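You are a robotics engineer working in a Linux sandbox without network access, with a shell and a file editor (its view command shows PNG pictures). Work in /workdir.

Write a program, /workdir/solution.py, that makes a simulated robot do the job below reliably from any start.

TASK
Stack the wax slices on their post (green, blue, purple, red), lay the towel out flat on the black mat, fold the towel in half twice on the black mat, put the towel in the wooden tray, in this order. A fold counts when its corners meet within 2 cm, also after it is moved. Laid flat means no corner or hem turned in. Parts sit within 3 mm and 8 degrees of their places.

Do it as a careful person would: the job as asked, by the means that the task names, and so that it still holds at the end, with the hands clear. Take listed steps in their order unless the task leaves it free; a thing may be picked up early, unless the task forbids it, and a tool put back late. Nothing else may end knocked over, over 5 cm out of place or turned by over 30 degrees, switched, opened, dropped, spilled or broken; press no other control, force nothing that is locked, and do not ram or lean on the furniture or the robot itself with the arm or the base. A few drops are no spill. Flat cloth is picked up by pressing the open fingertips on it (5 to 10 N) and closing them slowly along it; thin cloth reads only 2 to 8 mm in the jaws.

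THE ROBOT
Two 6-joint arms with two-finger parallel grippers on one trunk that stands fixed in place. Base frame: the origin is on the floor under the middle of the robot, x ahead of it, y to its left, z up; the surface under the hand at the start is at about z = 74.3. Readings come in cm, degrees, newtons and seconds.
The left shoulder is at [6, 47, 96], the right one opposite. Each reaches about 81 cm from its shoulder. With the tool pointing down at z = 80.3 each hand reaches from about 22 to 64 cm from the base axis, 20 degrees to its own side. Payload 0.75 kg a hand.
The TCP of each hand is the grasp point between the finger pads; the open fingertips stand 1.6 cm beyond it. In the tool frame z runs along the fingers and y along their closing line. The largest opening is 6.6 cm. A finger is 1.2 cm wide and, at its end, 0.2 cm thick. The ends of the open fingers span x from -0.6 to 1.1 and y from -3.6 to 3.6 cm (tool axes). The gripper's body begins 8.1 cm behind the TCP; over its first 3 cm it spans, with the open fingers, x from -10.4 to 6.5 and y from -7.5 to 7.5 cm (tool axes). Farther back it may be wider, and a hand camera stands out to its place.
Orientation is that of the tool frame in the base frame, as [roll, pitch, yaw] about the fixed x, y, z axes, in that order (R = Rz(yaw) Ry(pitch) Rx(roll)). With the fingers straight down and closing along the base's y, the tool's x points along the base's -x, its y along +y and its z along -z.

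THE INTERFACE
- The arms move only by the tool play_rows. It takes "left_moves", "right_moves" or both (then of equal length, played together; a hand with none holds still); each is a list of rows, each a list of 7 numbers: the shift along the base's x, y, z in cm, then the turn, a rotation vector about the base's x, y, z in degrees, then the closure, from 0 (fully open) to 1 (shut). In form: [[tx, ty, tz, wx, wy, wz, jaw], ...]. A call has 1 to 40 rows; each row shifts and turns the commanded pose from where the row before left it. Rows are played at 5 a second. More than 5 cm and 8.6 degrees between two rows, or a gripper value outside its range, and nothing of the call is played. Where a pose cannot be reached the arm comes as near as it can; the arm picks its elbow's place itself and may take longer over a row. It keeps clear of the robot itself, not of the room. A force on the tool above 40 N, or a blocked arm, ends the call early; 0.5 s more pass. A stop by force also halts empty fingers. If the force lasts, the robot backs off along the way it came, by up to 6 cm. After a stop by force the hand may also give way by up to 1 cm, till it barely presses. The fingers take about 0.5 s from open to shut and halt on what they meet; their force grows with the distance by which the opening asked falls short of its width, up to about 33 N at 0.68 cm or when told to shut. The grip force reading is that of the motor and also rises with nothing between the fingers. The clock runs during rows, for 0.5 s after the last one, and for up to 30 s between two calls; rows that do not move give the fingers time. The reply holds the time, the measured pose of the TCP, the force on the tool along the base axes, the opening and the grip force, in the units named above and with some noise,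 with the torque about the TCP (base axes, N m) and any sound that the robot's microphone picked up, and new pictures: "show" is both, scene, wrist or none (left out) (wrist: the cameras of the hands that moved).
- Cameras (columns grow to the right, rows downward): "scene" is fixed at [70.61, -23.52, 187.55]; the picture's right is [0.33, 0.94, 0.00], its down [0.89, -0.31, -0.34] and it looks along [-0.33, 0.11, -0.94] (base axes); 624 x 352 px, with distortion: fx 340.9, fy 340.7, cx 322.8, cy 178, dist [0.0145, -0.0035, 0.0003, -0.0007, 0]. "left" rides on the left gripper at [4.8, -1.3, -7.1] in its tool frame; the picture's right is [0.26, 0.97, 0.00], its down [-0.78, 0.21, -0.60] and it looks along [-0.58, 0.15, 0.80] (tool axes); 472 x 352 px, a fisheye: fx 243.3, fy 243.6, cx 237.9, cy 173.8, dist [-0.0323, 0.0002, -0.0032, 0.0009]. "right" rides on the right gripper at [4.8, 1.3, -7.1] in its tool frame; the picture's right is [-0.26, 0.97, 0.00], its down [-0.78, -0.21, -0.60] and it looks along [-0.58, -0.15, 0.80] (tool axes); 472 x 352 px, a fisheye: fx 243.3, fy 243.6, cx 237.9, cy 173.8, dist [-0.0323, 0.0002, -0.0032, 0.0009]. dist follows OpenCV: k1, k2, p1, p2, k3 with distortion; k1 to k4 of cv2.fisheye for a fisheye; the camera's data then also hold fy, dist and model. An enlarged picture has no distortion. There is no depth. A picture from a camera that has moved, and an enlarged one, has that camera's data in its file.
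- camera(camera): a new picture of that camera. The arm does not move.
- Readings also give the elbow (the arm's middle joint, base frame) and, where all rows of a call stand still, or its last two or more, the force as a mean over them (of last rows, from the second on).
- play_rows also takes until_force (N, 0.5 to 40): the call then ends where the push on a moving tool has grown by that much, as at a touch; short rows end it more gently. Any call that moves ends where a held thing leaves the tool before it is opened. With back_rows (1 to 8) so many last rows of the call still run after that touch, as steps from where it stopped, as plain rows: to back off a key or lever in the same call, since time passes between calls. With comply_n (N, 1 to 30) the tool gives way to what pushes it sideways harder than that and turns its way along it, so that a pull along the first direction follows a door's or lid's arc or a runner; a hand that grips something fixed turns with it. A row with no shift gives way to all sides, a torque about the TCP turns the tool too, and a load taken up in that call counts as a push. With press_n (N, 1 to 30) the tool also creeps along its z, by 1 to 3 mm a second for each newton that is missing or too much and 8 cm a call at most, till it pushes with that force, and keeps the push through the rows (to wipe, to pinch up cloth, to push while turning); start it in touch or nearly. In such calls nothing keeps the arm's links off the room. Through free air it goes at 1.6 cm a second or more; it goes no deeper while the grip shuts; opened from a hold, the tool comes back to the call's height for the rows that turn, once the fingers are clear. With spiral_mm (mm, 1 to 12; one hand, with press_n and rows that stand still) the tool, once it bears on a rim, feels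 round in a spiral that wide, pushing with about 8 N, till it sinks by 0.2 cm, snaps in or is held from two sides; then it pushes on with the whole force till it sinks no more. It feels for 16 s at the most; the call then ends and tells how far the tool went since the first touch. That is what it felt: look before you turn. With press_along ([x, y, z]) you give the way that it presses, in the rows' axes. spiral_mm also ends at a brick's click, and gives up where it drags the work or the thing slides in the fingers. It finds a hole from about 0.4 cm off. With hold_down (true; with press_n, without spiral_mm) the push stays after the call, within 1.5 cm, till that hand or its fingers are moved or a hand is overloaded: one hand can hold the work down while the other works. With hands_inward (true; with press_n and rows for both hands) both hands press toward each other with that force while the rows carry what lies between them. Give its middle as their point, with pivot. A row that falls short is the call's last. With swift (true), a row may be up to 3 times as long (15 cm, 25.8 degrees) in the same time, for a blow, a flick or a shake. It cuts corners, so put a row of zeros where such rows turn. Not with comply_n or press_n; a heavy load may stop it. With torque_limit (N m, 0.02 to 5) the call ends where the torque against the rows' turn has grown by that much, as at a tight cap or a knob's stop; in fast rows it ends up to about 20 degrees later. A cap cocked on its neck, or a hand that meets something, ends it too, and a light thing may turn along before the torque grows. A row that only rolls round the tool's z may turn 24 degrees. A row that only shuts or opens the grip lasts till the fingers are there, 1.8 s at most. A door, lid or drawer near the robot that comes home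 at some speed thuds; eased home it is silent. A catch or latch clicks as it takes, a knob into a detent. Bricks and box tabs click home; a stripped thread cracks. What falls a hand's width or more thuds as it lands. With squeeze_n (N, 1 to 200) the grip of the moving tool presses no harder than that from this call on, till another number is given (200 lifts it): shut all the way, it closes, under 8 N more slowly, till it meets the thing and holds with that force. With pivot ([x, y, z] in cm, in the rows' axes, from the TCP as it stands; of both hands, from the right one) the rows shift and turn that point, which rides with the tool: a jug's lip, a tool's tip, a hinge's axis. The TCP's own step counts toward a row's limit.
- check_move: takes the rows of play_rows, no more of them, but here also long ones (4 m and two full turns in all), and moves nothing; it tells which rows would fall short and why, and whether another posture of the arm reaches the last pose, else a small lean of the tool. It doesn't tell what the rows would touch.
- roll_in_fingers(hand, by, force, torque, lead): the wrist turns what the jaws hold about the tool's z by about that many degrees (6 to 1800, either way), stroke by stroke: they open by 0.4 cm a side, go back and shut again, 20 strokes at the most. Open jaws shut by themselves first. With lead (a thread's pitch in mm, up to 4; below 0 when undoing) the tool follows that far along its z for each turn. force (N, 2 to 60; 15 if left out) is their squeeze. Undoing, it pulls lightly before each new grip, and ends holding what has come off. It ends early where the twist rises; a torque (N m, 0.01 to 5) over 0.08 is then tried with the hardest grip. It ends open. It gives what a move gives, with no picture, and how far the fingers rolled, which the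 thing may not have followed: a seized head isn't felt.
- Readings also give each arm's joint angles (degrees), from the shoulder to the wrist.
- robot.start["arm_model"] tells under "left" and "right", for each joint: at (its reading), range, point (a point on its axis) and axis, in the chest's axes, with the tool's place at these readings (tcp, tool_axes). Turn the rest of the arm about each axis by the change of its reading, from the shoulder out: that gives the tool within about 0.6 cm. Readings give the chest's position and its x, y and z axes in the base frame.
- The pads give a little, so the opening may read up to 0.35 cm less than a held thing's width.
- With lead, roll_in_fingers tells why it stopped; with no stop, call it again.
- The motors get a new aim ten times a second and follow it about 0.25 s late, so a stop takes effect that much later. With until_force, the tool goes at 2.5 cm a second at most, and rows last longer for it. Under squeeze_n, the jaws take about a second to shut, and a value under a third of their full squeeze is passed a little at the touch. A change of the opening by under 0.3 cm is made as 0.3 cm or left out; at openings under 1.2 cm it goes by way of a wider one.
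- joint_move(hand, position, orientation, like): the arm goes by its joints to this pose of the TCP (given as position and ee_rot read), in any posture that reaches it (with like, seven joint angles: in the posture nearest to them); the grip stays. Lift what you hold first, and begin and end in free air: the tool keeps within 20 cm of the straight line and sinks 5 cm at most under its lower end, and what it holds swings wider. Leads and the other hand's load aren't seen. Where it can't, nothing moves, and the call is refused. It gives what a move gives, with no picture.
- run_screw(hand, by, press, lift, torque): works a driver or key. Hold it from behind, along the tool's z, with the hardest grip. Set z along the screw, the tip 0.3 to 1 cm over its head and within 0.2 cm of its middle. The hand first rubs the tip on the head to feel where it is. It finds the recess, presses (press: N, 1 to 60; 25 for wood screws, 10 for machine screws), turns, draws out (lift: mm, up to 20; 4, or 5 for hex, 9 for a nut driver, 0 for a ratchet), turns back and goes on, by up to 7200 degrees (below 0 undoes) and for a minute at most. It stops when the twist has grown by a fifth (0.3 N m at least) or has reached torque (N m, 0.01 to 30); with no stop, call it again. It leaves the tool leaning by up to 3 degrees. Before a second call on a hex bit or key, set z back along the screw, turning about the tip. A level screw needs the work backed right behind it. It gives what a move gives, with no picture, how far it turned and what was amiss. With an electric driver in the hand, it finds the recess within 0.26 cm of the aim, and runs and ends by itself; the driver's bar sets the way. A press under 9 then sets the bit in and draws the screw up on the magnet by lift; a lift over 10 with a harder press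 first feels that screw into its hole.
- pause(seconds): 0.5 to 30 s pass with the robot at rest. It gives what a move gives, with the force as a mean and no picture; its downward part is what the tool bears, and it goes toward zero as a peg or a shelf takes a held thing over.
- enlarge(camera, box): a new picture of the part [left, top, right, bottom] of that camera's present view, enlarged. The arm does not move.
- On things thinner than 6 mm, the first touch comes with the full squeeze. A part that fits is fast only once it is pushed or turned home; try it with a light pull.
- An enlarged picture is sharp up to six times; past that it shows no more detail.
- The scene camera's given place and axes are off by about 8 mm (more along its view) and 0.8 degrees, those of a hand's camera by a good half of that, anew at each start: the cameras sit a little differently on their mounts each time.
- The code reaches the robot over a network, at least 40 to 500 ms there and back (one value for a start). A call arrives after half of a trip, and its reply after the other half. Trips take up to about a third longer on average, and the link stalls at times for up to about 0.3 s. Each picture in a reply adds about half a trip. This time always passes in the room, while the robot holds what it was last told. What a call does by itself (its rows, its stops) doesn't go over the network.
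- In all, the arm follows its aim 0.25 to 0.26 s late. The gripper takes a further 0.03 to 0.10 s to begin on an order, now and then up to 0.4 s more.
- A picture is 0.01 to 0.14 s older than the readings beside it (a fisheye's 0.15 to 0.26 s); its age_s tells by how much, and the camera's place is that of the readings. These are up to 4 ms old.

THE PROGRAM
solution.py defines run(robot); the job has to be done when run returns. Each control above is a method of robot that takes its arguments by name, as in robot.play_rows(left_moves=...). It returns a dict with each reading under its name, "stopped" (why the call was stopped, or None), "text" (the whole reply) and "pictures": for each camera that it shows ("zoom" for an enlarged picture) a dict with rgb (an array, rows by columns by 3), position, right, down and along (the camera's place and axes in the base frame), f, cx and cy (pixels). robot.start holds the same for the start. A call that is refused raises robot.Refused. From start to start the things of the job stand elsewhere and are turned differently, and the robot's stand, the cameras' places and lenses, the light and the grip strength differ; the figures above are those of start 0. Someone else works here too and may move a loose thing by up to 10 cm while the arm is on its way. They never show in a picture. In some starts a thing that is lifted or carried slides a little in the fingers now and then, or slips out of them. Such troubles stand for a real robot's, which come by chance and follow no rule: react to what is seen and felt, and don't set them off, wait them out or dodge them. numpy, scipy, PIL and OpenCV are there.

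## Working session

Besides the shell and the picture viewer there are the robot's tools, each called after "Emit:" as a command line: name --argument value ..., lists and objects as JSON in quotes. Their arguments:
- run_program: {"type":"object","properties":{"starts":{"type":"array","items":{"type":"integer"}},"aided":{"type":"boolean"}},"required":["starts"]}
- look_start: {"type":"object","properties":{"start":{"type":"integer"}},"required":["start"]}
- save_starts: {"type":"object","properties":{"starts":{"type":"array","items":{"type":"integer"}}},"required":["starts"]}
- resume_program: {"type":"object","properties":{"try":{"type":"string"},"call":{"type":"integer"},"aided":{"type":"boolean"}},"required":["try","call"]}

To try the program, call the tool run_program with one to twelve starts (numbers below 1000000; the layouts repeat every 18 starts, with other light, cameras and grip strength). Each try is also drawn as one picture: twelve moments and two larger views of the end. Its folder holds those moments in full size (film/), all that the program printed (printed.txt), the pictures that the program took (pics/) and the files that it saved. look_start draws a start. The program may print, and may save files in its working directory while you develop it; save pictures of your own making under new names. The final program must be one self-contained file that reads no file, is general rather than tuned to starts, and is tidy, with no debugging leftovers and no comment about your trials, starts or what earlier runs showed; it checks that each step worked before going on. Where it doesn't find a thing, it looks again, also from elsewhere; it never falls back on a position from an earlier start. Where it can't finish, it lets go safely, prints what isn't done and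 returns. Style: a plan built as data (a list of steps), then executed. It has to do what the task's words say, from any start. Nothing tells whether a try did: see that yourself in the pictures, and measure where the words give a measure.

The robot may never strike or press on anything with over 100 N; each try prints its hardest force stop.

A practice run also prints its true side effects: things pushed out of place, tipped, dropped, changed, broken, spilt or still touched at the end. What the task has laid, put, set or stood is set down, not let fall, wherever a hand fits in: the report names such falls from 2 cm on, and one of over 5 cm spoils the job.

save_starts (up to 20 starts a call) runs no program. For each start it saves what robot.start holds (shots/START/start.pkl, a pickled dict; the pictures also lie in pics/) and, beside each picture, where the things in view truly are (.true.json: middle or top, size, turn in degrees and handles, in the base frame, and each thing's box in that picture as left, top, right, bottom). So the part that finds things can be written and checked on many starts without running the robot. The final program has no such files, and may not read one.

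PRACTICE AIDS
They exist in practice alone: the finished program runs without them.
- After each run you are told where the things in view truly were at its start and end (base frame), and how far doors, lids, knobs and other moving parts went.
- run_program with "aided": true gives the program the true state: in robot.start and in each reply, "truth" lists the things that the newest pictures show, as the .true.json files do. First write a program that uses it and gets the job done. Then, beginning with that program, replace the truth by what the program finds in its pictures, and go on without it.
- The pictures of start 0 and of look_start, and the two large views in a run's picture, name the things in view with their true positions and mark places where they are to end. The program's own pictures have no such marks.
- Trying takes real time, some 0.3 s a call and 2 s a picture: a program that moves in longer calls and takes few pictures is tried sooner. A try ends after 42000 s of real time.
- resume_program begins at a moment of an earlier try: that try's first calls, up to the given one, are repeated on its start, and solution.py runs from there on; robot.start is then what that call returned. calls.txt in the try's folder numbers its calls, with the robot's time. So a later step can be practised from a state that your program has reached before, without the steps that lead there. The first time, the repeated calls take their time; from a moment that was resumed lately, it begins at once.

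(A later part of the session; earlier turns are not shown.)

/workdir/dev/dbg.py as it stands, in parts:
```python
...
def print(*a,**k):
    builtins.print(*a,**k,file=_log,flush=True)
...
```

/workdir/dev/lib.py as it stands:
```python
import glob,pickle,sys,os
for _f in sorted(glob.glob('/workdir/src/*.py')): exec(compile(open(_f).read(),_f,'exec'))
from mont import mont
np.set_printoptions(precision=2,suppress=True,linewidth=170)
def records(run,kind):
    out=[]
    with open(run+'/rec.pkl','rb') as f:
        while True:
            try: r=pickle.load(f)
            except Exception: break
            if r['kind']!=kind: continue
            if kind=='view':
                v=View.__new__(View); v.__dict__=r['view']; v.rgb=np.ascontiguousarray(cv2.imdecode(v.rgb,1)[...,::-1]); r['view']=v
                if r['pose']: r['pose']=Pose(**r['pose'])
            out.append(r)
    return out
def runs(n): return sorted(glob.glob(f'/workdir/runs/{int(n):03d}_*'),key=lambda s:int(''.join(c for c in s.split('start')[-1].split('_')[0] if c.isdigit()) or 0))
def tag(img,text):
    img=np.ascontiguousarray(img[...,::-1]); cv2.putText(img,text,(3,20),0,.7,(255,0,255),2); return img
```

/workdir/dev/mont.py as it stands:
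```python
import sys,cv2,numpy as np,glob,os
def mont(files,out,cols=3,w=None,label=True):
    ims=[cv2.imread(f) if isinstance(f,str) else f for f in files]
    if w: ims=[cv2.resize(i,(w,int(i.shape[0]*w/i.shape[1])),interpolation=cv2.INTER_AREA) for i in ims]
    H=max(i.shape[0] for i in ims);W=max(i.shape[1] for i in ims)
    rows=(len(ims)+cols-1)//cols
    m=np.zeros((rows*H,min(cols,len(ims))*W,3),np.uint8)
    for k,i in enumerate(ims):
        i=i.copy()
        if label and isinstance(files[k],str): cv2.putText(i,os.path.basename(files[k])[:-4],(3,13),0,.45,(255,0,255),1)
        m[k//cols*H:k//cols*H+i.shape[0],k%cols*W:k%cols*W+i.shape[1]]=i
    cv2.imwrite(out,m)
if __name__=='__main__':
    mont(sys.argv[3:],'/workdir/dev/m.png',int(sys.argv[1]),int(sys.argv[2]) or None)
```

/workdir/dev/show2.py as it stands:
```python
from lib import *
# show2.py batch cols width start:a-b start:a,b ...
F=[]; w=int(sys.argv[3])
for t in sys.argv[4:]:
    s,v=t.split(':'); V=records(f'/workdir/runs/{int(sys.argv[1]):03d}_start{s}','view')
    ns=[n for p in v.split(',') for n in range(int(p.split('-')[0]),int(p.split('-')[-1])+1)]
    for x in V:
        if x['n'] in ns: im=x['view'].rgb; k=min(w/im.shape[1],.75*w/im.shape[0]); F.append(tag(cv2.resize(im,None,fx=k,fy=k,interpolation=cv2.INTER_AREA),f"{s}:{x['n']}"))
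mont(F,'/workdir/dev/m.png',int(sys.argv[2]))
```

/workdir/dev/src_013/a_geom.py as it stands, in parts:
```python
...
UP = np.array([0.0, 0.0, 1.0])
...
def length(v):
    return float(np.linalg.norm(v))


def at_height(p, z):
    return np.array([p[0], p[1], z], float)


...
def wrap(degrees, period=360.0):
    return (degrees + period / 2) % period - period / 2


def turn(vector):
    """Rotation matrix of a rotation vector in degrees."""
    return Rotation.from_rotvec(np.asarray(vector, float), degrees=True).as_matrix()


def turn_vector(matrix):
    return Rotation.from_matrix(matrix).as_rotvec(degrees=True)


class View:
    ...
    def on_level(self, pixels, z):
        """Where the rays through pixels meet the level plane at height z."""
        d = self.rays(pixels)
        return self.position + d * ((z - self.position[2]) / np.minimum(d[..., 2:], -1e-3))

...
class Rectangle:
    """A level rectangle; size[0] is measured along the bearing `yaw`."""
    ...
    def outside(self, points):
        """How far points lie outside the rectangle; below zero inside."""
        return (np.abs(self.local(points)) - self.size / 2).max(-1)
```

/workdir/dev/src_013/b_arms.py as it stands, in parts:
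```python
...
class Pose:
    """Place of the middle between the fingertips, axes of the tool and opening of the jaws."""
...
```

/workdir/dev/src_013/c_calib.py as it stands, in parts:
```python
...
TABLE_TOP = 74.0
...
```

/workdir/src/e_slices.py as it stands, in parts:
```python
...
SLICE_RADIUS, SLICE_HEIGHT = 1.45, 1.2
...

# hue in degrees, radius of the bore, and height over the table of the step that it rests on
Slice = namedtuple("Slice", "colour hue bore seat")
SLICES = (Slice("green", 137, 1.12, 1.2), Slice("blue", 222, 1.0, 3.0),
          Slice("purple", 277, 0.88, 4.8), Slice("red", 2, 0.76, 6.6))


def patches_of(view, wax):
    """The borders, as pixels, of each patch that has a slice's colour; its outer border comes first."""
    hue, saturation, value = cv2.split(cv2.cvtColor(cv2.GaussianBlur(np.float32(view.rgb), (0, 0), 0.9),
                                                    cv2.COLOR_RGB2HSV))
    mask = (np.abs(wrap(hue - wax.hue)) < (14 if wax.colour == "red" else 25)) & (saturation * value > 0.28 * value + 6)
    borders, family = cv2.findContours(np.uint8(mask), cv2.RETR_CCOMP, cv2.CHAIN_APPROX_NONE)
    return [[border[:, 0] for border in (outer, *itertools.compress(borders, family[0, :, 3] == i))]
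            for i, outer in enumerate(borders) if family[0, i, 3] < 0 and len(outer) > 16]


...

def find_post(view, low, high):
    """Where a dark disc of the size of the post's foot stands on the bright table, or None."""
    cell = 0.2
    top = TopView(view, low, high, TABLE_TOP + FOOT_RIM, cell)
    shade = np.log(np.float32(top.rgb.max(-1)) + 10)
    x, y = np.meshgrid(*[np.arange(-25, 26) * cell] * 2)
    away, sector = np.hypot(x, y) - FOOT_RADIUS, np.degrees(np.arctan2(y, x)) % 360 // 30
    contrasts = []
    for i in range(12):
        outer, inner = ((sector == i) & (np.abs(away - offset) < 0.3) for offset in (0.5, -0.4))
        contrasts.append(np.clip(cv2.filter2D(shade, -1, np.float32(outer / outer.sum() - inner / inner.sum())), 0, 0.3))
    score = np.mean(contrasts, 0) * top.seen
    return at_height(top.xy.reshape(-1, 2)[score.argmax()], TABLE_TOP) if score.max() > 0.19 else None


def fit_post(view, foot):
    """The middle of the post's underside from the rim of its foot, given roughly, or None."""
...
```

```bash
cd /workdir; grep -h MOVED runs/014_*/log.txt; awk '/STEP green/,/STEP blue/' runs/014_start10/log.txt | grep -v " view " | cut -c1-260 | head -30; echo; awk '/STEP green/,/STEP blue/' runs/014_start0/log.txt | grep -v " view " | cut -c1-300
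```

```text
MOVED [29.2 33.3 74.6] [34.6 41.8 74.6]
STEP green
  #23 t=39.8 rt=92 l n=6 at [38.45 33.12 83.7 ] f=-23 l=0 err [-0.15 -0.07  0.4  -0.37 -0.05 -0.37] F [ 1.  -0.6  3.4] op 5.2 gf 0.0  
  #25 t=42.0 rt=97 l n=4 at [38.65 33.24 76.42] f=-23 l=0 err [ 0.05  0.03 -0.08 -0.1  -0.32 -0.02] F [ 1.2 -0.5  3. ] op 5.2 gf 0.1  
PRE 2.2 [38.6 33.2 74.6] (array([29.2, 33.3, 74.6]), 0) None
  #27 t=43.8 rt=101 l n=2 at [38.53 33.18 74.31] f=-23 l=0 err [-0.07 -0.02  0.01 -0.14 -0.08  0.1 ] F [-0.3  0.1  2.9] op 5.2 gf 0.1  
PRE 0 [38.6 33.2 74.6] (array([29.2, 33.3, 74.6]), 0) None
  #29 t=47.5 rt=108 l n=2 at [38.52 33.24 74.15] f=-23 l=0 err [-0.01  0.05 -0.16  0.13  0.05  0.2 ] F [ 1.2 -0.2  1.4] op 0.02 gf 0.1 {'squeeze_n': 14} 
  #31 t=52.5 rt=119 l n=18 at [29.35 33.36 83.5 ] f=90 l=1 err [0.16 0.06 0.21 0.64 0.17 0.48] F [0.4 0.1 2.7] op 5.22 gf 0.1  
  #33 t=54.6 rt=124 l n=4 at [29.26 33.2  76.43] f=89 l=0 err [ 0.05 -0.1  -0.07 -0.31 -0.02 -0.31] F [ 0.2 -1.4  2.6] op 5.22 gf 0.1  
PRE 2.2 [29.2 33.3 74.6] (array([29.2, 33.3, 74.6]), 0) None
  #35 t=56.4 rt=128 l n=2 at [29.27 33.26 74.33] f=89 l=0 err [ 0.06 -0.04  0.03 -0.21 -0.05 -0.3 ] F [ 0.7 -1.3  2.6] op 5.22 gf 0.0  
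PRE 0 [29.2 33.3 74.6] (array([29.2, 33.3, 74.6]), 0) None
  #37 t=59.1 rt=135 l n=2 at [29.14 33.46 74.18] f=89 l=0 err [-0.12  0.2  -0.15  0.43  0.37  0.11] F [-1.9  1.1  3.5] op 2.81 gf 13.2 {'squeeze_n': 14} 
  #39 t=65.5 rt=153 l n=25 at [29.02 26.06 87.77] f=-42 l=1 err [-0.27  0.67 -0.21  0.48  0.66  0.84] F [-3.2  4.1 -0.5] op 2.81 gf 13.6  
SEE high green ring-post [-0.7   0.6  14.22] tilt 1 post [29.3  25.4  73.98] 0 inhand [ 0.35 -0.27 -0.41] | vis None None None
  #41 t=67.5 rt=159 l n=3 at [30.04 25.13 85.16] f=-43 l=0 err [ 0.29 -0.25  0.1  -0.05 -0.13  0.08] F [0.5 0.2 1.8] op 2.81 gf 14.0  
SEE tip green ring-post [ 0.2  -0.3  11.52] tilt 1 post [29.3  25.4  73.98] 0 inhand [ 0.42 -0.35 -0.36] | vis None None None
  #43 t=69.3 rt=164 l n=2 at [29.87 25.3  84.88] f=-43 l=0 err [ 0.02 -0.08 -0.05 -0.05 -0.14 -0.01] F [ 0.9 -2.3  2. ] op 2.81 gf 13.8  
SEE tip green ring-post [ 0.1  -0.2  11.32] tilt 1 post [29.3  25.4  73.98] 0 inhand [ 0.32 -0.34 -0.42] | vis None None None
  #45 t=71.1 rt=169 l n=2 at [29.74 25.42 84.61] f=-43 l=0 err [-0.03 -0.02 -0.04 -0.11 -0.22 -0.08] F [ 1.6 -0.7  2.7] op 2.81 gf 13.2  
SEE tip green ring-post [-0.1   0.   11.02] tilt 1 post [29.3  25.4  73.98] 0 inhand [ 0.43 -0.36 -0.37] | vis None None None
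  #47 t=73.7 rt=176 l n=6 at [29.78 25.36 82.66] f=-43 l=0 err [-0.08 -0.01  0.25 -0.07 -0.13 -0.41] F [ 0.  -0.6  2.6] op 2.81 gf 12.9 {'until_force': 9} 
SEE down8.2 green ring-post [ 0.   -0.1   9.12] tilt 1 post [29.3  25.4  73.98] 0 inhand [ 0.37 -0.33 -0.44] | vis None None None
  #49 t=76.3 rt=183 l n=6 at [29.73 25.4  80.81] f=-43 l=0 err [-0.06  0.02  0.47  0.11  0.11 -0.25] F [ 0.4 -0.8 -2.7] op 2.81 gf 13.2 {'until_force': 9} ["stopped in row 6 (left hand): the force on the tool changed by as much as was asked; the commanded pose
SEE down6.2 green ring-post [-0.1   0.    7.52] tilt 0 post [29.2  25.4  73.98] 0 inhand [ 0.51 -0.37 -0.67] | vis None None None
  #51 t=94.9 rt=246 l n=3 at [29.85 25.29 80.06] f=-44 l=0 err [ 0.09 -0.14 -0.75 -0.37 -0.49 -0.5 ] F [-1.6  1.1  6.7] op 2.75 gf 14.4 {'press_n': 4, 'spiral_mm': 3} ['the left tool went since the first touch: [0.02, -0.03, -0.73]']
SEE spiral green ring-post [ 0.   -0.1   7.52] tilt 0 post [29.2  25.4  73.98] 0 inhand [ 0.55 -0.42 -1.45] | vis None None None
  #53 t=100.0 rt=264 l n=19 at [29.89 25.31 79.58] f=-43 l=1 err [ 0.03  0.01 -0.48 -0.   -0.14  0.5 ] F [-2.   3.1  6.8] op 2.48 gf 11.6 {'press_n': 3} 
SEE wiggle green ring-post [0.   0.   7.52] tilt 0 post [29.2  25.4  73.98] 0 inhand [ 0.62 -0.36 -1.94] | vis None None None
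  #55 t=112.7 rt=310 l n=3 at [29.89 25.32 79.  ] f=-42 l=1 err [-0.03 -0.02 -0.57 -0.5  -0.63  0.5 ] F [-0.4  0.8 -1.7] op 2.34 gf 13.4 {'press_n': 4, 'spiral_mm': 3} ['the left tool went since the first touch: [-0.03, 0.03, -0.55]', 'stopped in row 3 (left h

STEP green
  #23 t=36.8 rt=87 l n=7 at [36.68 22.29 83.78] f=-24 l=1 err [-0.02  0.19  0.48 -0.36 -0.64  0.14] F [ 0.9 -1.2  3.5] op 5.18 gf 0.1  
  #25 t=38.7 rt=92 l n=4 at [36.67 22.17 76.61] f=-24 l=0 err [-0.04  0.06  0.11  0.08  0.01 -0.01] F [ 1.2 -0.2  2.9] op 5.18 gf 0.0  
PRE 2.2 [36.7 22.1 74.6] (array([36.7, 22.1, 74.6]), 0) Sighting(middle=array([37.17, 22.68, 74.48]), tilt=array([  6.41, -18.55,   0.  ]), match=np.float64(0.43812709030100333))
  #27 t=40.2 rt=95 l n=2 at [36.93 22.52 74.3 ] f=-24 l=0 err [-0.24 -0.17 -0.    0.06  0.12 -0.25] F [-0.2 -0.5  2.9] op 5.18 gf 0.0  
PRE 0 [36.7 22.1 74.6] (array([36.7, 22.1, 74.6]), 0) Sighting(middle=array([37.03, 22.66, 74.38]), tilt=array([-0.18, -1.7 ,  0.  ]), match=np.float64(0.5123318385650224))
  #29 t=43.5 rt=103 l n=2 at [36.97 22.68 74.21] f=-24 l=0 err [ 0.03  0.16 -0.09  0.12  0.07  0.09] F [ 1.8 -0.6  5.3] op 2.78 gf 8.1 {'squeeze_n': 8} 
  #31 t=46.9 rt=114 l n=11 at [27.26 22.41 87.51] f=-49 l=1 err [ 0.38  0.1  -0.47  0.36  0.77  0.71] F [ 5.2 -4.2 -0.4] op 2.78 gf 8.2  
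SEE high green ring-post [ 0.3  -0.2  13.92] tilt 1 post [26.9  22.3  73.98] 0 inhand [-0.16 -0.32 -0.38] | vis [ 0.36 -0.23 13.51] [-0.26 -1.02  0.  ] 0.63
  #33 t=48.6 rt=120 l n=3 at [27.09 22.53 85.66] f=-50 l=1 err [ 0.06 -0.11  0.57 -0.74 -0.47 -0.01] F [ 0.8 -1.1  2.8] op 2.78 gf 8.2  
SEE tip green ring-post [ 0.1   0.   12.02] tilt 1 post [26.9  22.3  73.98] 0 inhand [-0.16 -0.29 -0.4 ] | vis [ 0.17 -0.09 11.58] [-1.39 -2.59  0.  ] 0.57
  #35 t=51.4 rt=129 l n=8 at [26.97 22.67 82.39] f=-50 l=0 err [-0.06  0.07  0.01 -0.13 -0.2  -0.37] F [ 0.7 -1.4  3.1] op 2.78 gf 7.9 {'until_force': 9} 
SEE down8.2 green ring-post [0.   0.1  8.82] tilt 1 post [26.9  22.3  73.98] 0 inhand [-0.16 -0.27 -0.43] | vis [0.05 0.03 8.31] [-0.81  0.02  0.  ] 0.58
  #37 t=53.8 rt=136 l n=6 at [27.01 22.64 80.33] f=-50 l=0 err [-0.02  0.05 -0.04  0.23 -0.26 -0.05] F [ 1.9 -0.3  1.8] op 2.78 gf 7.6 {'until_force': 9} 
SEE down6.2 green ring-post [0.   0.1  6.82] tilt 0 post [26.9  22.3  73.98] 0 inhand [-0.1  -0.26 -0.47] | vis [0.07 0.01 6.3 ] [0.16 0.16 0.  ] 0.67
  #39 t=56.2 rt=143 l n=6 at [26.9  22.52 78.24] f=-50 l=0 err [-0.15 -0.03 -0.06  0.01  0.24 -0.02] F [-0.2 -1.1  2.1] op 2.78 gf 8.0 {'until_force': 9} 
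SEE down4.2 green ring-post [-0.1   0.    4.62] tilt 0 post [26.9  22.3  73.98] 0 inhand [-0.12 -0.25 -0.38] | vis [-0.05 -0.09  4.21] [2.81 4.4  0.  ] 0.63
  #41 t=58.3 rt=150 l n=5 at [27.07 22.52 76.42] f=-50 l=0 err [ 0.04 -0.05  0.02  0.23  0.19 -0.36] F [-0.4  0.7  2.5] op 2.78 gf 8.6 {'until_force': 9} 
SEE down2.2 green ring-post [0.   0.   3.12] tilt 3 post [26.9  22.3  73.98] 0 inhand [-0.05 -0.33 -0.71] | vis [ 0.12 -0.07  2.57] [4.47 4.85 0.  ] 0.53
  #43 t=60.2 rt=157 l n=5 at [27.03 22.56 75.69] f=-50 l=0 err [-0.11 -0.04  1.21 -0.17  0.04 -0.18] F [-0.3 -0.8 -1.3] op 2.78 gf 7.6 {'until_force': 9} ["stopped in row 4 (left hand): the force on the tool changed by as much as was asked; the commanded pose now lies on the row's line, as far along
SEE down0.6 green ring-post [0.   0.   2.42] tilt 3 post [26.9  22.3  73.98] 0 inhand [-0.11 -0.3  -0.72] | vis [ 0.08 -0.01  1.89] [5.03 9.47 0.  ] 0.72
  #45 t=62.1 rt=163 l n=4 at [26.92 22.84 75.72] f=-50 l=1 err [-0.14  0.28 -0.28  0.78  0.36  0.31] F [ 3.7 -2.5 -3.8] op 4.58 gf 0.0  
SEE open green ring-post [0.   0.1  2.12] tilt 0 post [26.9  22.3  73.98] 0 inhand [-0.3  -0.37 -0.42] | vis [0.02 0.04 1.71] [ 9.   15.96  0.  ] 0.63
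  #47 t=64.3 rt=168 l n=5 at [26.78 22.93 86.35] f=-49 l=2 err [-0.28  0.37 -0.66  1.46  0.86  0.49] F [ 0.5  0.8 -4.9] op 4.58 gf 0.0  
  #49 t=66.5 rt=172 l n=6 at [23.71 26.06 86.63] f=-49 l=25 err [ 0.02 -0.07  0.12  0.29  0.4   0.55] F [ 2.8 -5.2 -0.2] op 6.56 gf 0.0  
END green [(array([0.  , 0.1 , 2.12]), 0), (array([9.2 , 9.6 , 0.62]), 0), (array([13.2 , 17.  ,  0.62]), 0), (array([ 1.1 , 15.9 ,  0.62]), 0)] [26.9  22.3  73.98]
STEP blue
```

```bash
cd /workdir && for s in 0 1 2 3 6 7 8 13 17; do echo "== $s"; grep -E -B3 "^SEE (spiral|wiggle)" runs/014_start$s/log.txt | grep SEE | cut -c1-125; done; cd dev; sed -i 's/^FOOT_RADIUS.*/FOOT_RADIUS, FOOT_RIM, POST_HEIGHT = 3.8, 1.3, 9.5/; s/1.12, 1.2)/1.12, 1.5)/; s/1.0, 3.0)/1.0, 3.3)/; s/0.88, 4.8)/0.88, 5.1)/; s/0.76, 6.6)/0.76, 6.9)/' ../src/e_slices.py; grep -c view ../runs/014_start7/log.txt; python3 show2.py 14 5 300 0:10,12,13,16,17,20,22,24,25 7:10,11,13,17,18 13:17 2:17 17:17,74,75 7:80,81,82,83
```

```text
== 0
== 1
== 2
SEE down2.2 green ring-post [0.   0.   3.52] tilt 6 post [38.8  26.3  73.98] 0 inhand [ 0.27  0.11 -0.52] | vis [ 0.23 -0.01 
SEE wiggle green ring-post [0.   0.   2.32] tilt 4 post [39.   26.2  73.98] 0 inhand [ 0.25  0.09 -0.57] | vis [0.15 0.   1.6
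== 3
SEE down6.2 purple ring-post [-0.1  -0.1   7.52] tilt 1 post [32.   20.3  73.98] 0 inhand [-0.04 -0.06 -0.95] | vis [ 0.03 -0
SEE spiral purple ring-post [-0.1  -0.1   5.72] tilt 1 post [32.   20.3  73.98] 0 inhand [-0.08 -0.11 -1.1 ] | vis [ 0.04 -0.
== 6
SEE down4.2 blue ring-post [ 0.   -0.1   5.72] tilt 1 post [34.8  27.1  73.98] 0 inhand [ 0.04  0.23 -0.87] | vis [ 0.15 -0.2
SEE wiggle blue ring-post [0.   0.   4.22] tilt 3 post [34.7  27.2  73.98] 0 inhand [ 0.02  0.2  -0.87] | vis [ 0.06 -0.02  3
== 7
== 8
SEE down2.2 green ring-post [-0.1   0.    3.62] tilt 3 post [34.1  28.9  73.98] 0 inhand [-0.12 -0.01 -0.3 ] | vis [ 0.1  -0.
SEE wiggle green ring-post [0.   0.   2.12] tilt 2 post [34.1  28.9  73.98] 0 inhand [-0.08 -0.03 -0.32] | vis [ 0.2  -0.05  
== 13
== 17
SEE down4.2 blue ring-post [0.1  0.   5.72] tilt 1 post [32.6  19.4  73.98] 0 inhand [ 0.32  0.08 -0.39] | vis [ 0.15 -0.04  
SEE spiral blue ring-post [0.1  0.   3.92] tilt 0 post [32.4  19.6  73.98] 0 inhand [ 0.3   0.09 -0.36] | vis [0.08 0.   3.56
73
```

View /workdir/dev/m.png

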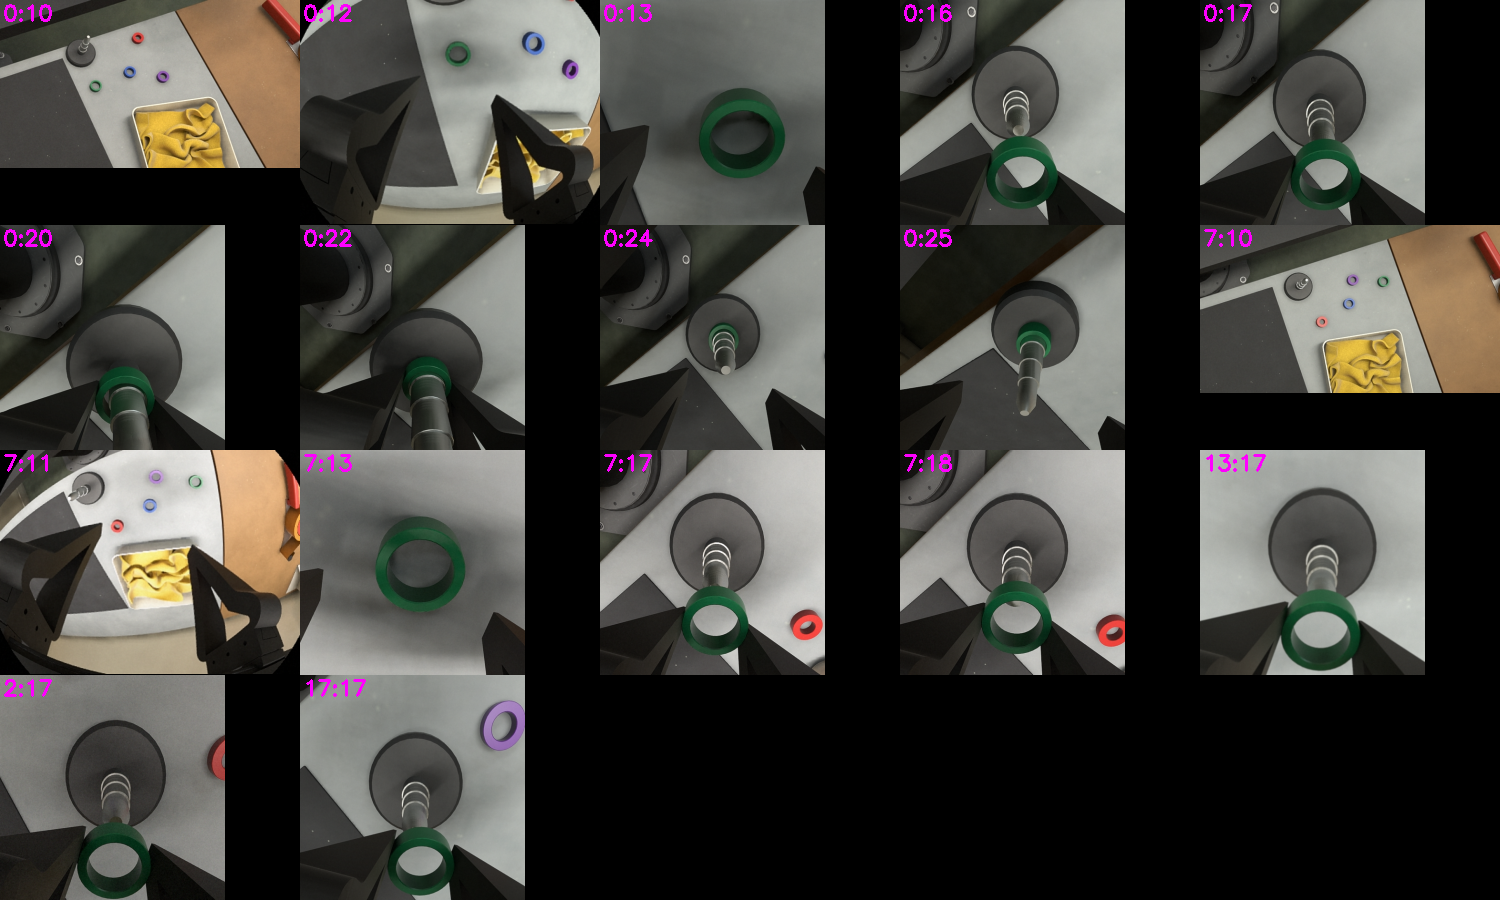

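```bash
cd /workdir/dev && cat > t_ring.py <<'EOF'
from lib import *
F=[]
for s,n,k in ((0,13,0),(13,17,0),(7,13,0),(0,20,0),(7,33,1),(7,47,2),(7,63,3),(7,72,3)):
    x=[x for x in records(f'/workdir/runs/014_start{s}','view') if x['n']==n][0]; v=x['view']; im=np.uint8(255*(v.rgb/255.)**.7)
    for w in SLICES:
        for b in patches_of(v,w):
            p=np.vstack(b)[::3]; im[p[:,1],p[:,0]]=(255,255,0)
    F.append(tag(cv2.resize(im,(380,380),interpolation=cv2.INTER_AREA),f'{s}:{n}'))
mont(F,'m.png',4)
EOF
python3 t_ring.py
```

```text
(no output)
```

View /workdir/dev/m.png

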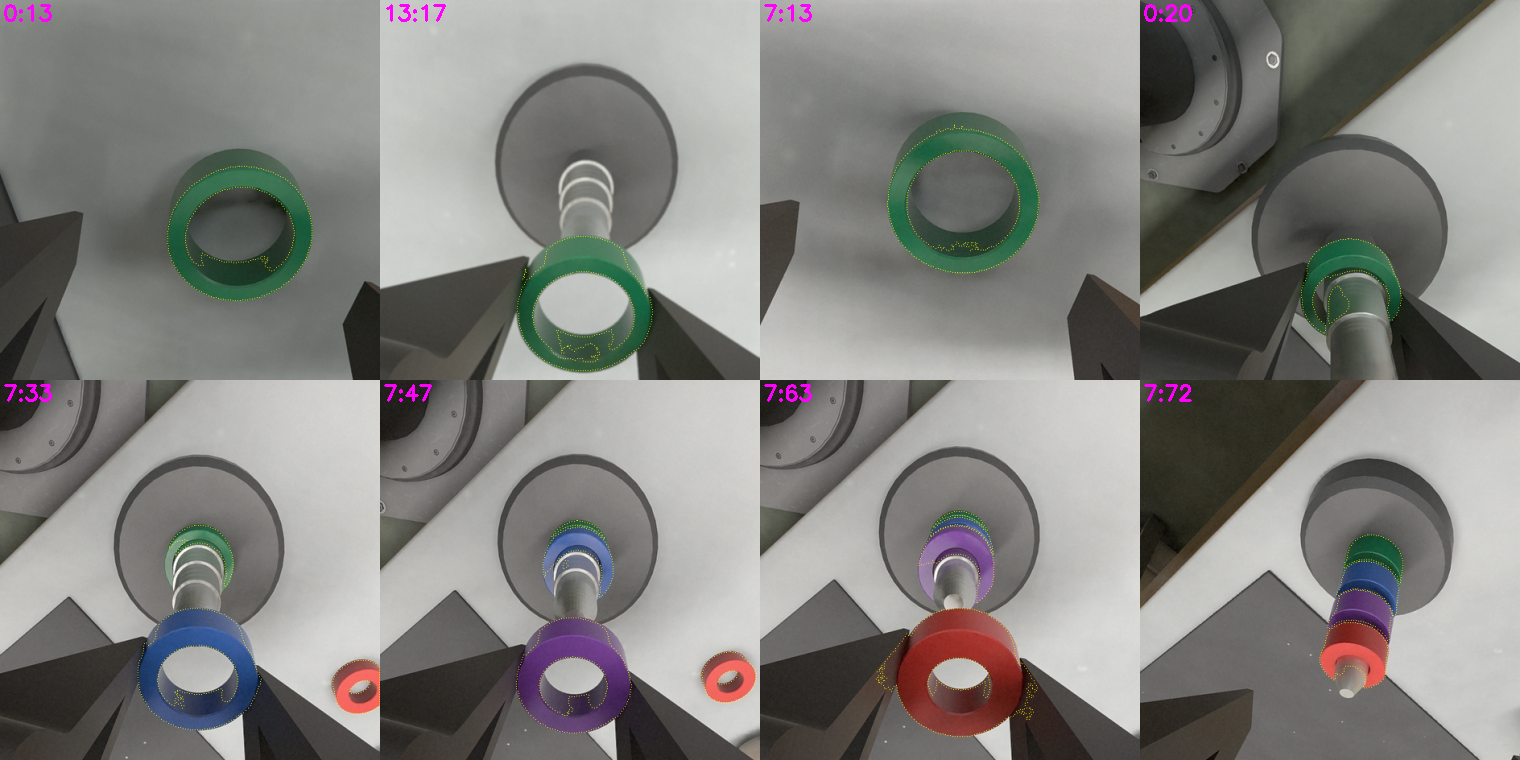

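```bash
cd /workdir && python3 - <<'EOF'
s=open('src/e_slices.py').read()
a=s.index('def patches_of'); b=s.index('def find_post')
s=s[:a]+'''def patches_of(view, wax, least=0.28):
    """The pixels on the borders of each patch that has a slice's colour, at least so saturated."""
    rgb = cv2.GaussianBlur(np.float32(view.rgb), (0, 0), 0.8)
    grey = rgb[(np.ptp(rgb, axis=-1) < 0.2 * rgb.max(-1)) & (rgb.max(-1) < 250)].sum(0) + 1
    hue, saturation, value = cv2.split(cv2.cvtColor(rgb * (grey.mean() / grey), cv2.COLOR_RGB2HSV))
    mask = (np.abs(wrap(hue - wax.hue)) < wax.spread) & ((saturation - least) * value > 6)
    borders, family = cv2.findContours(np.uint8(mask), cv2.RETR_CCOMP, cv2.CHAIN_APPROX_NONE)
    return [np.vstack([outer, *itertools.compress(borders, family[0, :, 3] == i)])[:, 0]
            for i, outer in enumerate(borders) if family[0, i, 3] < 0 and len(outer) > 12]


def find_slice(view, wax, area):
    """The middle of a slice that lies on the table within a rectangle, or None."""
    best, middle = 1.6, None
    for pixels in patches_of(view, wax, 0.16):
        rim = np.float32(view.on_level(pixels, TABLE_TOP + 0.7 * SLICE_HEIGHT)[:, :2])
        centre, radius = cv2.minEnclosingCircle(rim)
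        roundness = cv2.contourArea(cv2.convexHull(rim)) / max(radius, SLICE_RADIUS) ** 2
        if radius < 1.7 * SLICE_RADIUS and roundness > best and area.outside(centre) < 0:
            best, middle = roundness, at_height(centre, TABLE_TOP + SLICE_HEIGHT / 2)
    return middle


def fit_slice(view, wax, rough):
    """The pose of a slice from the edges of its upper face, its middle given roughly, or None."""
    def distances(x, pixels):
        axes = turn([*x[3:], 0])
        rays, eye = view.rays(pixels) @ axes, (view.position - x[:3]) @ axes
        radii = np.hypot(*(eye[:2] + rays[:, :2] * (SLICE_HEIGHT / 2 - eye[2]) / rays[:, 2:]).T)
        return np.maximum(radii - SLICE_RADIUS + 0.02, wax.bore - radii)

    x = np.r_[rough, 0, 0]
    near = [pixels[distances(x, pixels) < 1.3] for pixels in patches_of(view, wax)]
    pixels = np.vstack([np.zeros((0, 2)), *near])
    if len(pixels) < 60:
        return None
    for scale in (0.3, 0.1, 0.03, 0.015):
        x = least_squares(lambda x: np.r_[distances(x, pixels), np.repeat((x[2:] - [rough[2], 0, 0]) / [1, 15, 15] * scale, 30)],
                          x, loss="cauchy", f_scale=scale, x_scale=[1, 1, 1, 30, 30]).x
    seen = np.sum(np.abs(distances(x, pixels)) < 0.04) * length(x[:3] - view.position) / view.focal[0]
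    return Pose(x[:3], turn([*x[3:], 0]), seen) if seen > 3 else None


'''+s[b:]
s=s.replace('''# hue in degrees, radius''','''# hue and its spread in degrees, radius''').replace('"colour hue bore seat"','"colour hue spread bore seat"').replace('137,','137, 30,').replace('222,','222, 24,').replace('277,','277, 26,').replace('"red", 2,','"red", 0, 14,')
open('src/e_slices.py','w').write(s)
EOF
cd dev && cat > t_ring.py <<'EOF'
from lib import *
import re,collections
E=collections.defaultdict(list)
for r in runs(14):
    if r.endswith('10'): continue
    V={x['n']:x for x in records(r,'view')}; L=open(r+'/log.txt').read().split('\n')
    T0=V[10]['truth']; area=Rectangle(np.array(T0['black mat']['top'])+[0,22,0],(50,86),0)
    for n in (10,11):
        v=V[n]['view']; p=find_post(v,area.corners[0]+[-6,30],area.corners[2])
        print(r[-7:],n,p is not None and (p-T0['stepped ring post']['centre'])[:2],*[m is not None and (m-o['centre'])[:2] for w,o in zip(SLICES,T0['rings']) for m in [find_slice(v,w,area)]])
    for l in L:
        if m:=re.search(r' view (\d+)',l): n=int(m[1])
        if l.startswith('STEP'): wax=[w for w in SLICES if w.colour==l.split()[1]][0]
        if l.startswith('SEE'):
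            x=V[n]; lab=l.split()[1][:4]; t=np.array(eval('['+','.join(l.split('ring-post [')[1].split(']')[0].split())+']'))
            s=fit_slice(x['view'],wax,x['pose'].place+.5*UP); f=fit_post(x['view'],np.array(x['truth']['stepped ring post']['centre'])-[0,0,4.7])
            if s is None or f is None: print('NONE',r[-7:],n,lab,s,f); continue
            e=(s.place-f-t)@x['pose'].axes; row=np.r_[e,turn_vector(s.axes)[:2]@x['pose'].axes[:2,:2],s.opening]
            E[lab,wax.colour].append(row)
for k,v in sorted(E.items()): v=np.array(v); print(k,len(v),np.median(v,0),v.std(0),np.abs(v-np.median(v,0)).max(0)[:3],v[:,5].min().round(1))
EOF
python3 t_ring.py
```

```text
_start0 10 [0.4 0.3] [0.13 0.6 ] [-0.    0.64] [-0.    0.73] [-0.08  0.6 ]
_start0 11 [-0.   0.5] [0.2  0.71] [-0.03  0.54] [-0.1   0.55] [-0.14  0.48]
_start1 10 [ 0.3 -0.6] [ 0.36 -0.6 ] [ 0.5  -0.54] [ 0.48 -0.47] [ 0.43 -0.55]
_start1 11 [20.3 36.6] [ 0.57 -0.45] [ 0.64 -0.55] [ 0.64 -0.43] [ 0.65 -0.47]
NONE _start1 21 down None [41.19 27.64 73.95]
_start2 10 [ 0.6 -0.3] [ 0.82 -0.25] [ 0.83 -0.16] [ 0.57 -0.14] [ 0.73 -0.18]
_start2 11 [-0.  -0.1] [ 0.62 -0.15] [ 0.66 -0.12] [ 0.42 -0.12] [ 0.54 -0.2 ]
_start3 10 [0.5 0.1] [0.34 0.12] [0.45 0.22] [0.32 0.23] [0.32 0.18]
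_start3 11 [-0.5  0.3] [-0.02 -0.03] [0.11 0.1 ] [0.05 0.16] [-0.01  0.12]
_start6 10 [-0.5 -0.3] [-0.51 -0.08] [-0.48 -0.11] [-0.47 -0.08] [-0.39 -0.2 ]
_start6 11 [-0.1 -0.1] [-0.22 -0.13] [-0.25 -0.14] [-0.15 -0.16] [-0.01 -0.26]
_start7 10 [-0.2  0.6] [-0.    0.71] [-0.05  0.67] [-0.05  0.69] [-0.1   0.62]
_start7 11 [-0.6  0.6] [-0.52  0.4 ] [-0.48  0.47] [-0.48  0.44] [-0.55  0.54]
_start8 10 [ 0.6 -0. ] [0.27 0.03] [ 0.31 -0.08] [0.27 0.02] [ 0.4  -0.04]
_start8 11 [ 0.2 -0. ] [ 0.35 -0.1 ] [ 0.23 -0.2 ] [ 0.26 -0.15] [ 0.25 -0.22]
start13 10 [0.5 0.2] [0.36 0.17] [0.46 0.23] [0.5  0.24] [0.46 0.29]
start13 11 [-0.1  0.2] [0.09 0.28] [0.2  0.23] [0.23 0.22] [0.19 0.28]
start17 10 [ 0.4 -0.2] [ 0.07 -0.02] [ 0.01 -0.1 ] [ 0.07 -0.1 ] [ 0.09 -0.07]
start17 11 [-0.   0.2] [0.08 0.11] [0.05 0.08] [0.1  0.06] [0.11 0.09]
('down', 'blue') 36 [  0.16  -0.    -0.26  -9.57 -18.71   6.29] [ 0.26  0.09  0.32 12.61 14.89  1.06] [1.14 0.37 1.18] 3.7
('down', 'green') 44 [  0.16   0.    -0.23  -0.05 -14.38   6.38] [ 0.18  0.12  0.33 17.1  11.9   1.76] [0.38 0.35 0.84] 3.7
('down', 'purple') 27 [  0.15   0.01  -0.28 -17.88 -17.31   6.38] [ 0.32  0.07  0.69 12.48  6.54  1.2 ] [1.62 0.16 3.55] 4.0
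('down', 'red') 18 [  0.32  -0.07  -0.43  -6.19 -13.71   6.43] [ 0.38  0.05  0.57 10.98 11.24  1.18] [1.12 0.11 1.63] 4.4
('high', 'blue') 9 [  0.13  -0.06  -0.23  -4.63 -17.82   7.46] [0.24 0.08 0.36 9.37 9.33 0.88] [0.75 0.14 1.14] 6.2
('high', 'green') 9 [-0.03 -0.01  0.01  1.05 -0.72 10.83] [0.07 0.04 0.1  8.6  7.1  1.29] [0.16 0.08 0.28] 7.3
('high', 'purple') 9 [ 0.13 -0.06 -0.18 -0.65 -0.73 10.27] [0.12 0.06 0.11 2.11 7.81 1.73] [0.21 0.12 0.2 ] 6.5
('high', 'red') 9 [  0.38  -0.07  -0.7   -3.18 -10.22   6.33] [0.22 0.08 0.54 3.73 5.45 0.93] [0.58 0.2  1.49] 4.9
('open', 'blue') 9 [  0.29   0.01  -0.52 -18.93 -22.66   5.61] [ 0.62  0.21  0.53 14.27 11.71  0.94] [1.34 0.44 1.1 ] 3.7
('open', 'green') 9 [  0.19   0.03  -0.45 -25.58 -21.2    5.8 ] [ 0.31  0.16  0.2  15.22  8.11  0.59] [0.81 0.34 0.5 ] 4.3
('open', 'purple') 9 [  0.09   0.04  -0.29 -21.34 -25.19   5.82] [ 0.07  0.08  0.09 13.37  5.52  0.31] [0.13 0.18 0.23] 5.3
('open', 'red') 9 [  0.17  -0.01  -0.18  -7.23 -20.49   6.39] [0.06 0.04 0.04 3.91 3.97 0.66] [0.13 0.1  0.07] 6.0
('spir', 'blue') 1 [  0.33   0.02  -0.56 -26.91 -16.85   5.88] [0. 0. 0. 0. 0. 0.] [0. 0. 0.] 5.9
('spir', 'purple') 1 [  0.11   0.18  -0.22 -16.73 -22.83   5.64] [0. 0. 0. 0. 0. 0.] [0. 0. 0.] 5.6
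('tip', 'blue') 22 [  0.12  -0.06  -0.23  -4.27 -19.68   7.3 ] [ 0.23  0.06  0.35 10.19  9.63  0.81] [0.79 0.14 1.2 ] 6.1
('tip', 'green') 20 [-0.05 -0.05 -0.04  0.33 -2.21 10.12] [0.25 0.09 0.22 4.44 4.97 1.57] [0.59 0.24 0.57] 7.2
('tip', 'purple') 20 [ 0.03 -0.02 -0.13 -0.41 -0.97 10.26] [0.11 0.05 0.09 1.67 6.14 1.5 ] [0.29 0.11 0.28] 6.5
('tip', 'red') 19 [ 0.36 -0.08 -0.57 -4.63 -7.9   6.42] [0.39 0.05 0.56 5.32 7.43 1.01] [1.32 0.1  1.86] 4.8
('wigg', 'blue') 1 [  0.18   0.01  -0.27 -19.6  -26.66   5.46] [0. 0. 0. 0. 0. 0.] [0. 0. 0.] 5.5
('wigg', 'green') 2 [ 0.31 -0.17 -0.51  2.19 -3.15  3.84] [0.07 0.07 0.25 8.02 1.82 0.06] [0.07 0.07 0.25] 3.8
```

```bash
cd /workdir && python3 - <<'EOF'
s=open('src/e_slices.py').read()
a=s.index('def fit_slice'); b=s.index('def find_post')
s=s[:a]+'''def edge_distances(rays, eye, wax):
    """How far rays, in a slice's own frame, pass from its outline or from the edges of its upper face."""
    top, bottom = (eye[:2] + rays[:, :2] * (z - eye[2]) / rays[:, 2:] for z in (SLICE_HEIGHT / 2, -SLICE_HEIGHT / 2))
    down = bottom - top
    nearest = top + np.clip(-(top * down).sum(1) / ((down ** 2).sum(1) + 1e-9), 0, 1)[:, None] * down
    top, bottom, nearest = np.linalg.norm([top, bottom, nearest], axis=2)
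    face = np.maximum(top - SLICE_RADIUS, wax.bore - top)
    outline = np.maximum(nearest - SLICE_RADIUS, wax.bore - np.maximum(top, bottom))
    return np.where(np.abs(face) < np.abs(outline), face, outline)


def fit_slice(view, wax, rough):
    """The pose of a nearly level slice whose middle is given roughly, or None."""
    rays = view.rays(np.vstack([np.zeros((1, 2)), *patches_of(view, wax)]))
    rays = rays[edge_distances(rays, view.position - rough, wax) < 1.3]
    if len(rays) < 60:
        return None

    def misfit(x, scale):
        axes = turn([*x[3:], 0])
        return np.r_[edge_distances(rays @ axes, (view.position - x[:3]) @ axes, wax) / scale,
                     np.repeat((x[2:] - [rough[2], 0, 0]) / [1.5, 25, 25], 30)]

    x = np.r_[rough, 0, 0]
    for scale in (0.4, 0.15, 0.05, 0.02):
        x = least_squares(misfit, x, args=[scale], loss="cauchy", x_scale=[1, 1, 1, 30, 30]).x
    seen = np.sum(np.abs(misfit(x, 0.04)[:len(rays)]) < 1) * length(x[:3] - view.position) / view.focal[0]
    return Pose(x[:3], turn([*x[3:], 0]), seen) if seen > 3 else None


'''+s[b:]
open('src/e_slices.py','w').write(s)
EOF
cd dev && cat > t_ring.py <<'EOF'
from lib import *
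import re,collections
D=[]
for r in runs(14):
    if r.endswith('10'): continue
    V={x['n']:x for x in records(r,'view')}
    for l in open(r+'/log.txt').read().split('\n'):
        if m:=re.search(r' view (\d+)',l): n=int(m[1])
        if l.startswith('STEP'): k=[w.colour for w in SLICES].index(l.split()[1])
        if l.startswith('SEE'):
            x=V[n]; t=np.array(l.split('ring-post [')[1].split(']')[0].split(),float)
            D.append((r[-7:],x,l.split()[1][:4],k,t,fit_post(x['view'],np.array(x['truth']['stepped ring post']['centre'])-[0,0,4.7])))
if len(sys.argv)>1:
  for k,w in enumerate(SLICES):
    print(w.colour,[(round(w.bore+d,2),round(float(np.mean([fit_slice(x['view'],w._replace(bore=w.bore+d),f+t).opening for r,x,lab,kk,t,f in D if kk==k and lab=='high'])),1)) for d in (-.09,-.06,-.03,0,.03,.06)])
E=collections.defaultdict(list)
for r,x,lab,k,t,f in D:
    s=fit_slice(x['view'],SLICES[k],x['pose'].place+.5*UP)
    if s is None or f is None: print('NONE',r,x['n'],lab,s,f); continue
    E[dict(high='tip',spir='down',wigg='down').get(lab,lab),k].append(np.r_[(s.place-f-t)@x['pose'].axes,turn_vector(s.axes)[:2]@x['pose'].axes[:2,:2],s.opening])
for k,v in sorted(E.items()): v=np.array(v); print(k,len(v),np.median(v,0),v.std(0),np.abs(v-np.median(v,0)).max(0)[:3],v[:,5].min().round(1))
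EOF
time python3 t_ring.py b
```

```text
green [(1.03, 9.8), (1.06, 11.5), (1.09, 13.1), (1.12, 12.9), (1.15, 11.4), (1.18, 10.2)]
blue [(0.91, 9.9), (0.94, 10.9), (0.97, 11.7), (1.0, 11.3), (1.03, 10.7), (1.06, 10.4)]
purple [(0.79, 9.2), (0.82, 9.9), (0.85, 11.1), (0.88, 11.6), (0.91, 10.7), (0.94, 9.6)]
red [(0.67, 8.1), (0.7, 8.9), (0.73, 9.5), (0.76, 9.5), (0.79, 9.2), (0.82, 9.2)]
('down', 0) 47 [-0.04 -0.02 -0.05  0.76 -0.8   7.74] [0.38 0.11 0.43 8.22 8.89 2.55] [1.46 0.36 1.33] 3.1
('down', 1) 38 [-0.03 -0.02 -0.07  0.31  0.06  7.7 ] [0.51 0.13 0.56 6.43 9.65 2.21] [1.52 0.4  1.64] 3.3
('down', 2) 28 [-0.05  0.   -0.   -0.05 -1.99  7.79] [ 0.24  0.16  0.71  6.13 10.08  2.15] [1.03 0.63 3.18] 3.3
('down', 3) 18 [ 0.13 -0.05 -0.24 -3.99 -8.75  7.61] [ 0.3   0.05  0.41  5.93 10.38  1.28] [0.68 0.09 1.1 ] 5.0
('open', 0) 9 [ 0.81 -0.28 -0.93  4.58 -2.73  4.73] [ 0.52  0.18  0.51  6.89 12.35  1.52] [0.92 0.34 1.04] 3.2
('open', 1) 9 [ 0.06 -0.03 -0.13  1.15  3.42  5.63] [ 0.73  0.2   0.67  5.67 15.99  1.35] [1.62 0.42 1.49] 3.8
('open', 2) 9 [-0.05  0.    0.02 -0.58 -2.69  7.14] [ 0.09  0.05  0.15  4.53 17.75  1.43] [0.2  0.09 0.37] 3.9
('open', 3) 9 [-0.04  0.    0.04 -0.69  0.01  8.53] [0.13 0.05 0.09 2.03 9.53 1.25] [0.3  0.13 0.17] 6.1
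('tip', 0) 29 [-0.17  0.01  0.18  0.21 -3.52 13.  ] [0.06 0.04 0.06 0.88 1.17 0.66] [0.16 0.09 0.16] 11.5
('tip', 1) 31 [-0.12 -0.    0.04 -1.06 -3.28 11.11] [0.32 0.1  0.41 1.85 4.79 1.21] [1.09 0.33 1.34] 7.1
('tip', 2) 29 [-0.12  0.01  0.09 -1.35 -3.14 11.27] [ 0.16  0.17  0.53 11.37  3.5   1.99] [0.5 0.5 1.3] 6.1
('tip', 3) 28 [-0.05  0.02 -0.02 -0.94 -2.52  9.92] [0.39 0.04 0.61 9.88 3.52 1.71] [1.07 0.09 1.74] 5.1
real	1m2.530s
user	1m0.526s
sys	0m0.821s
```

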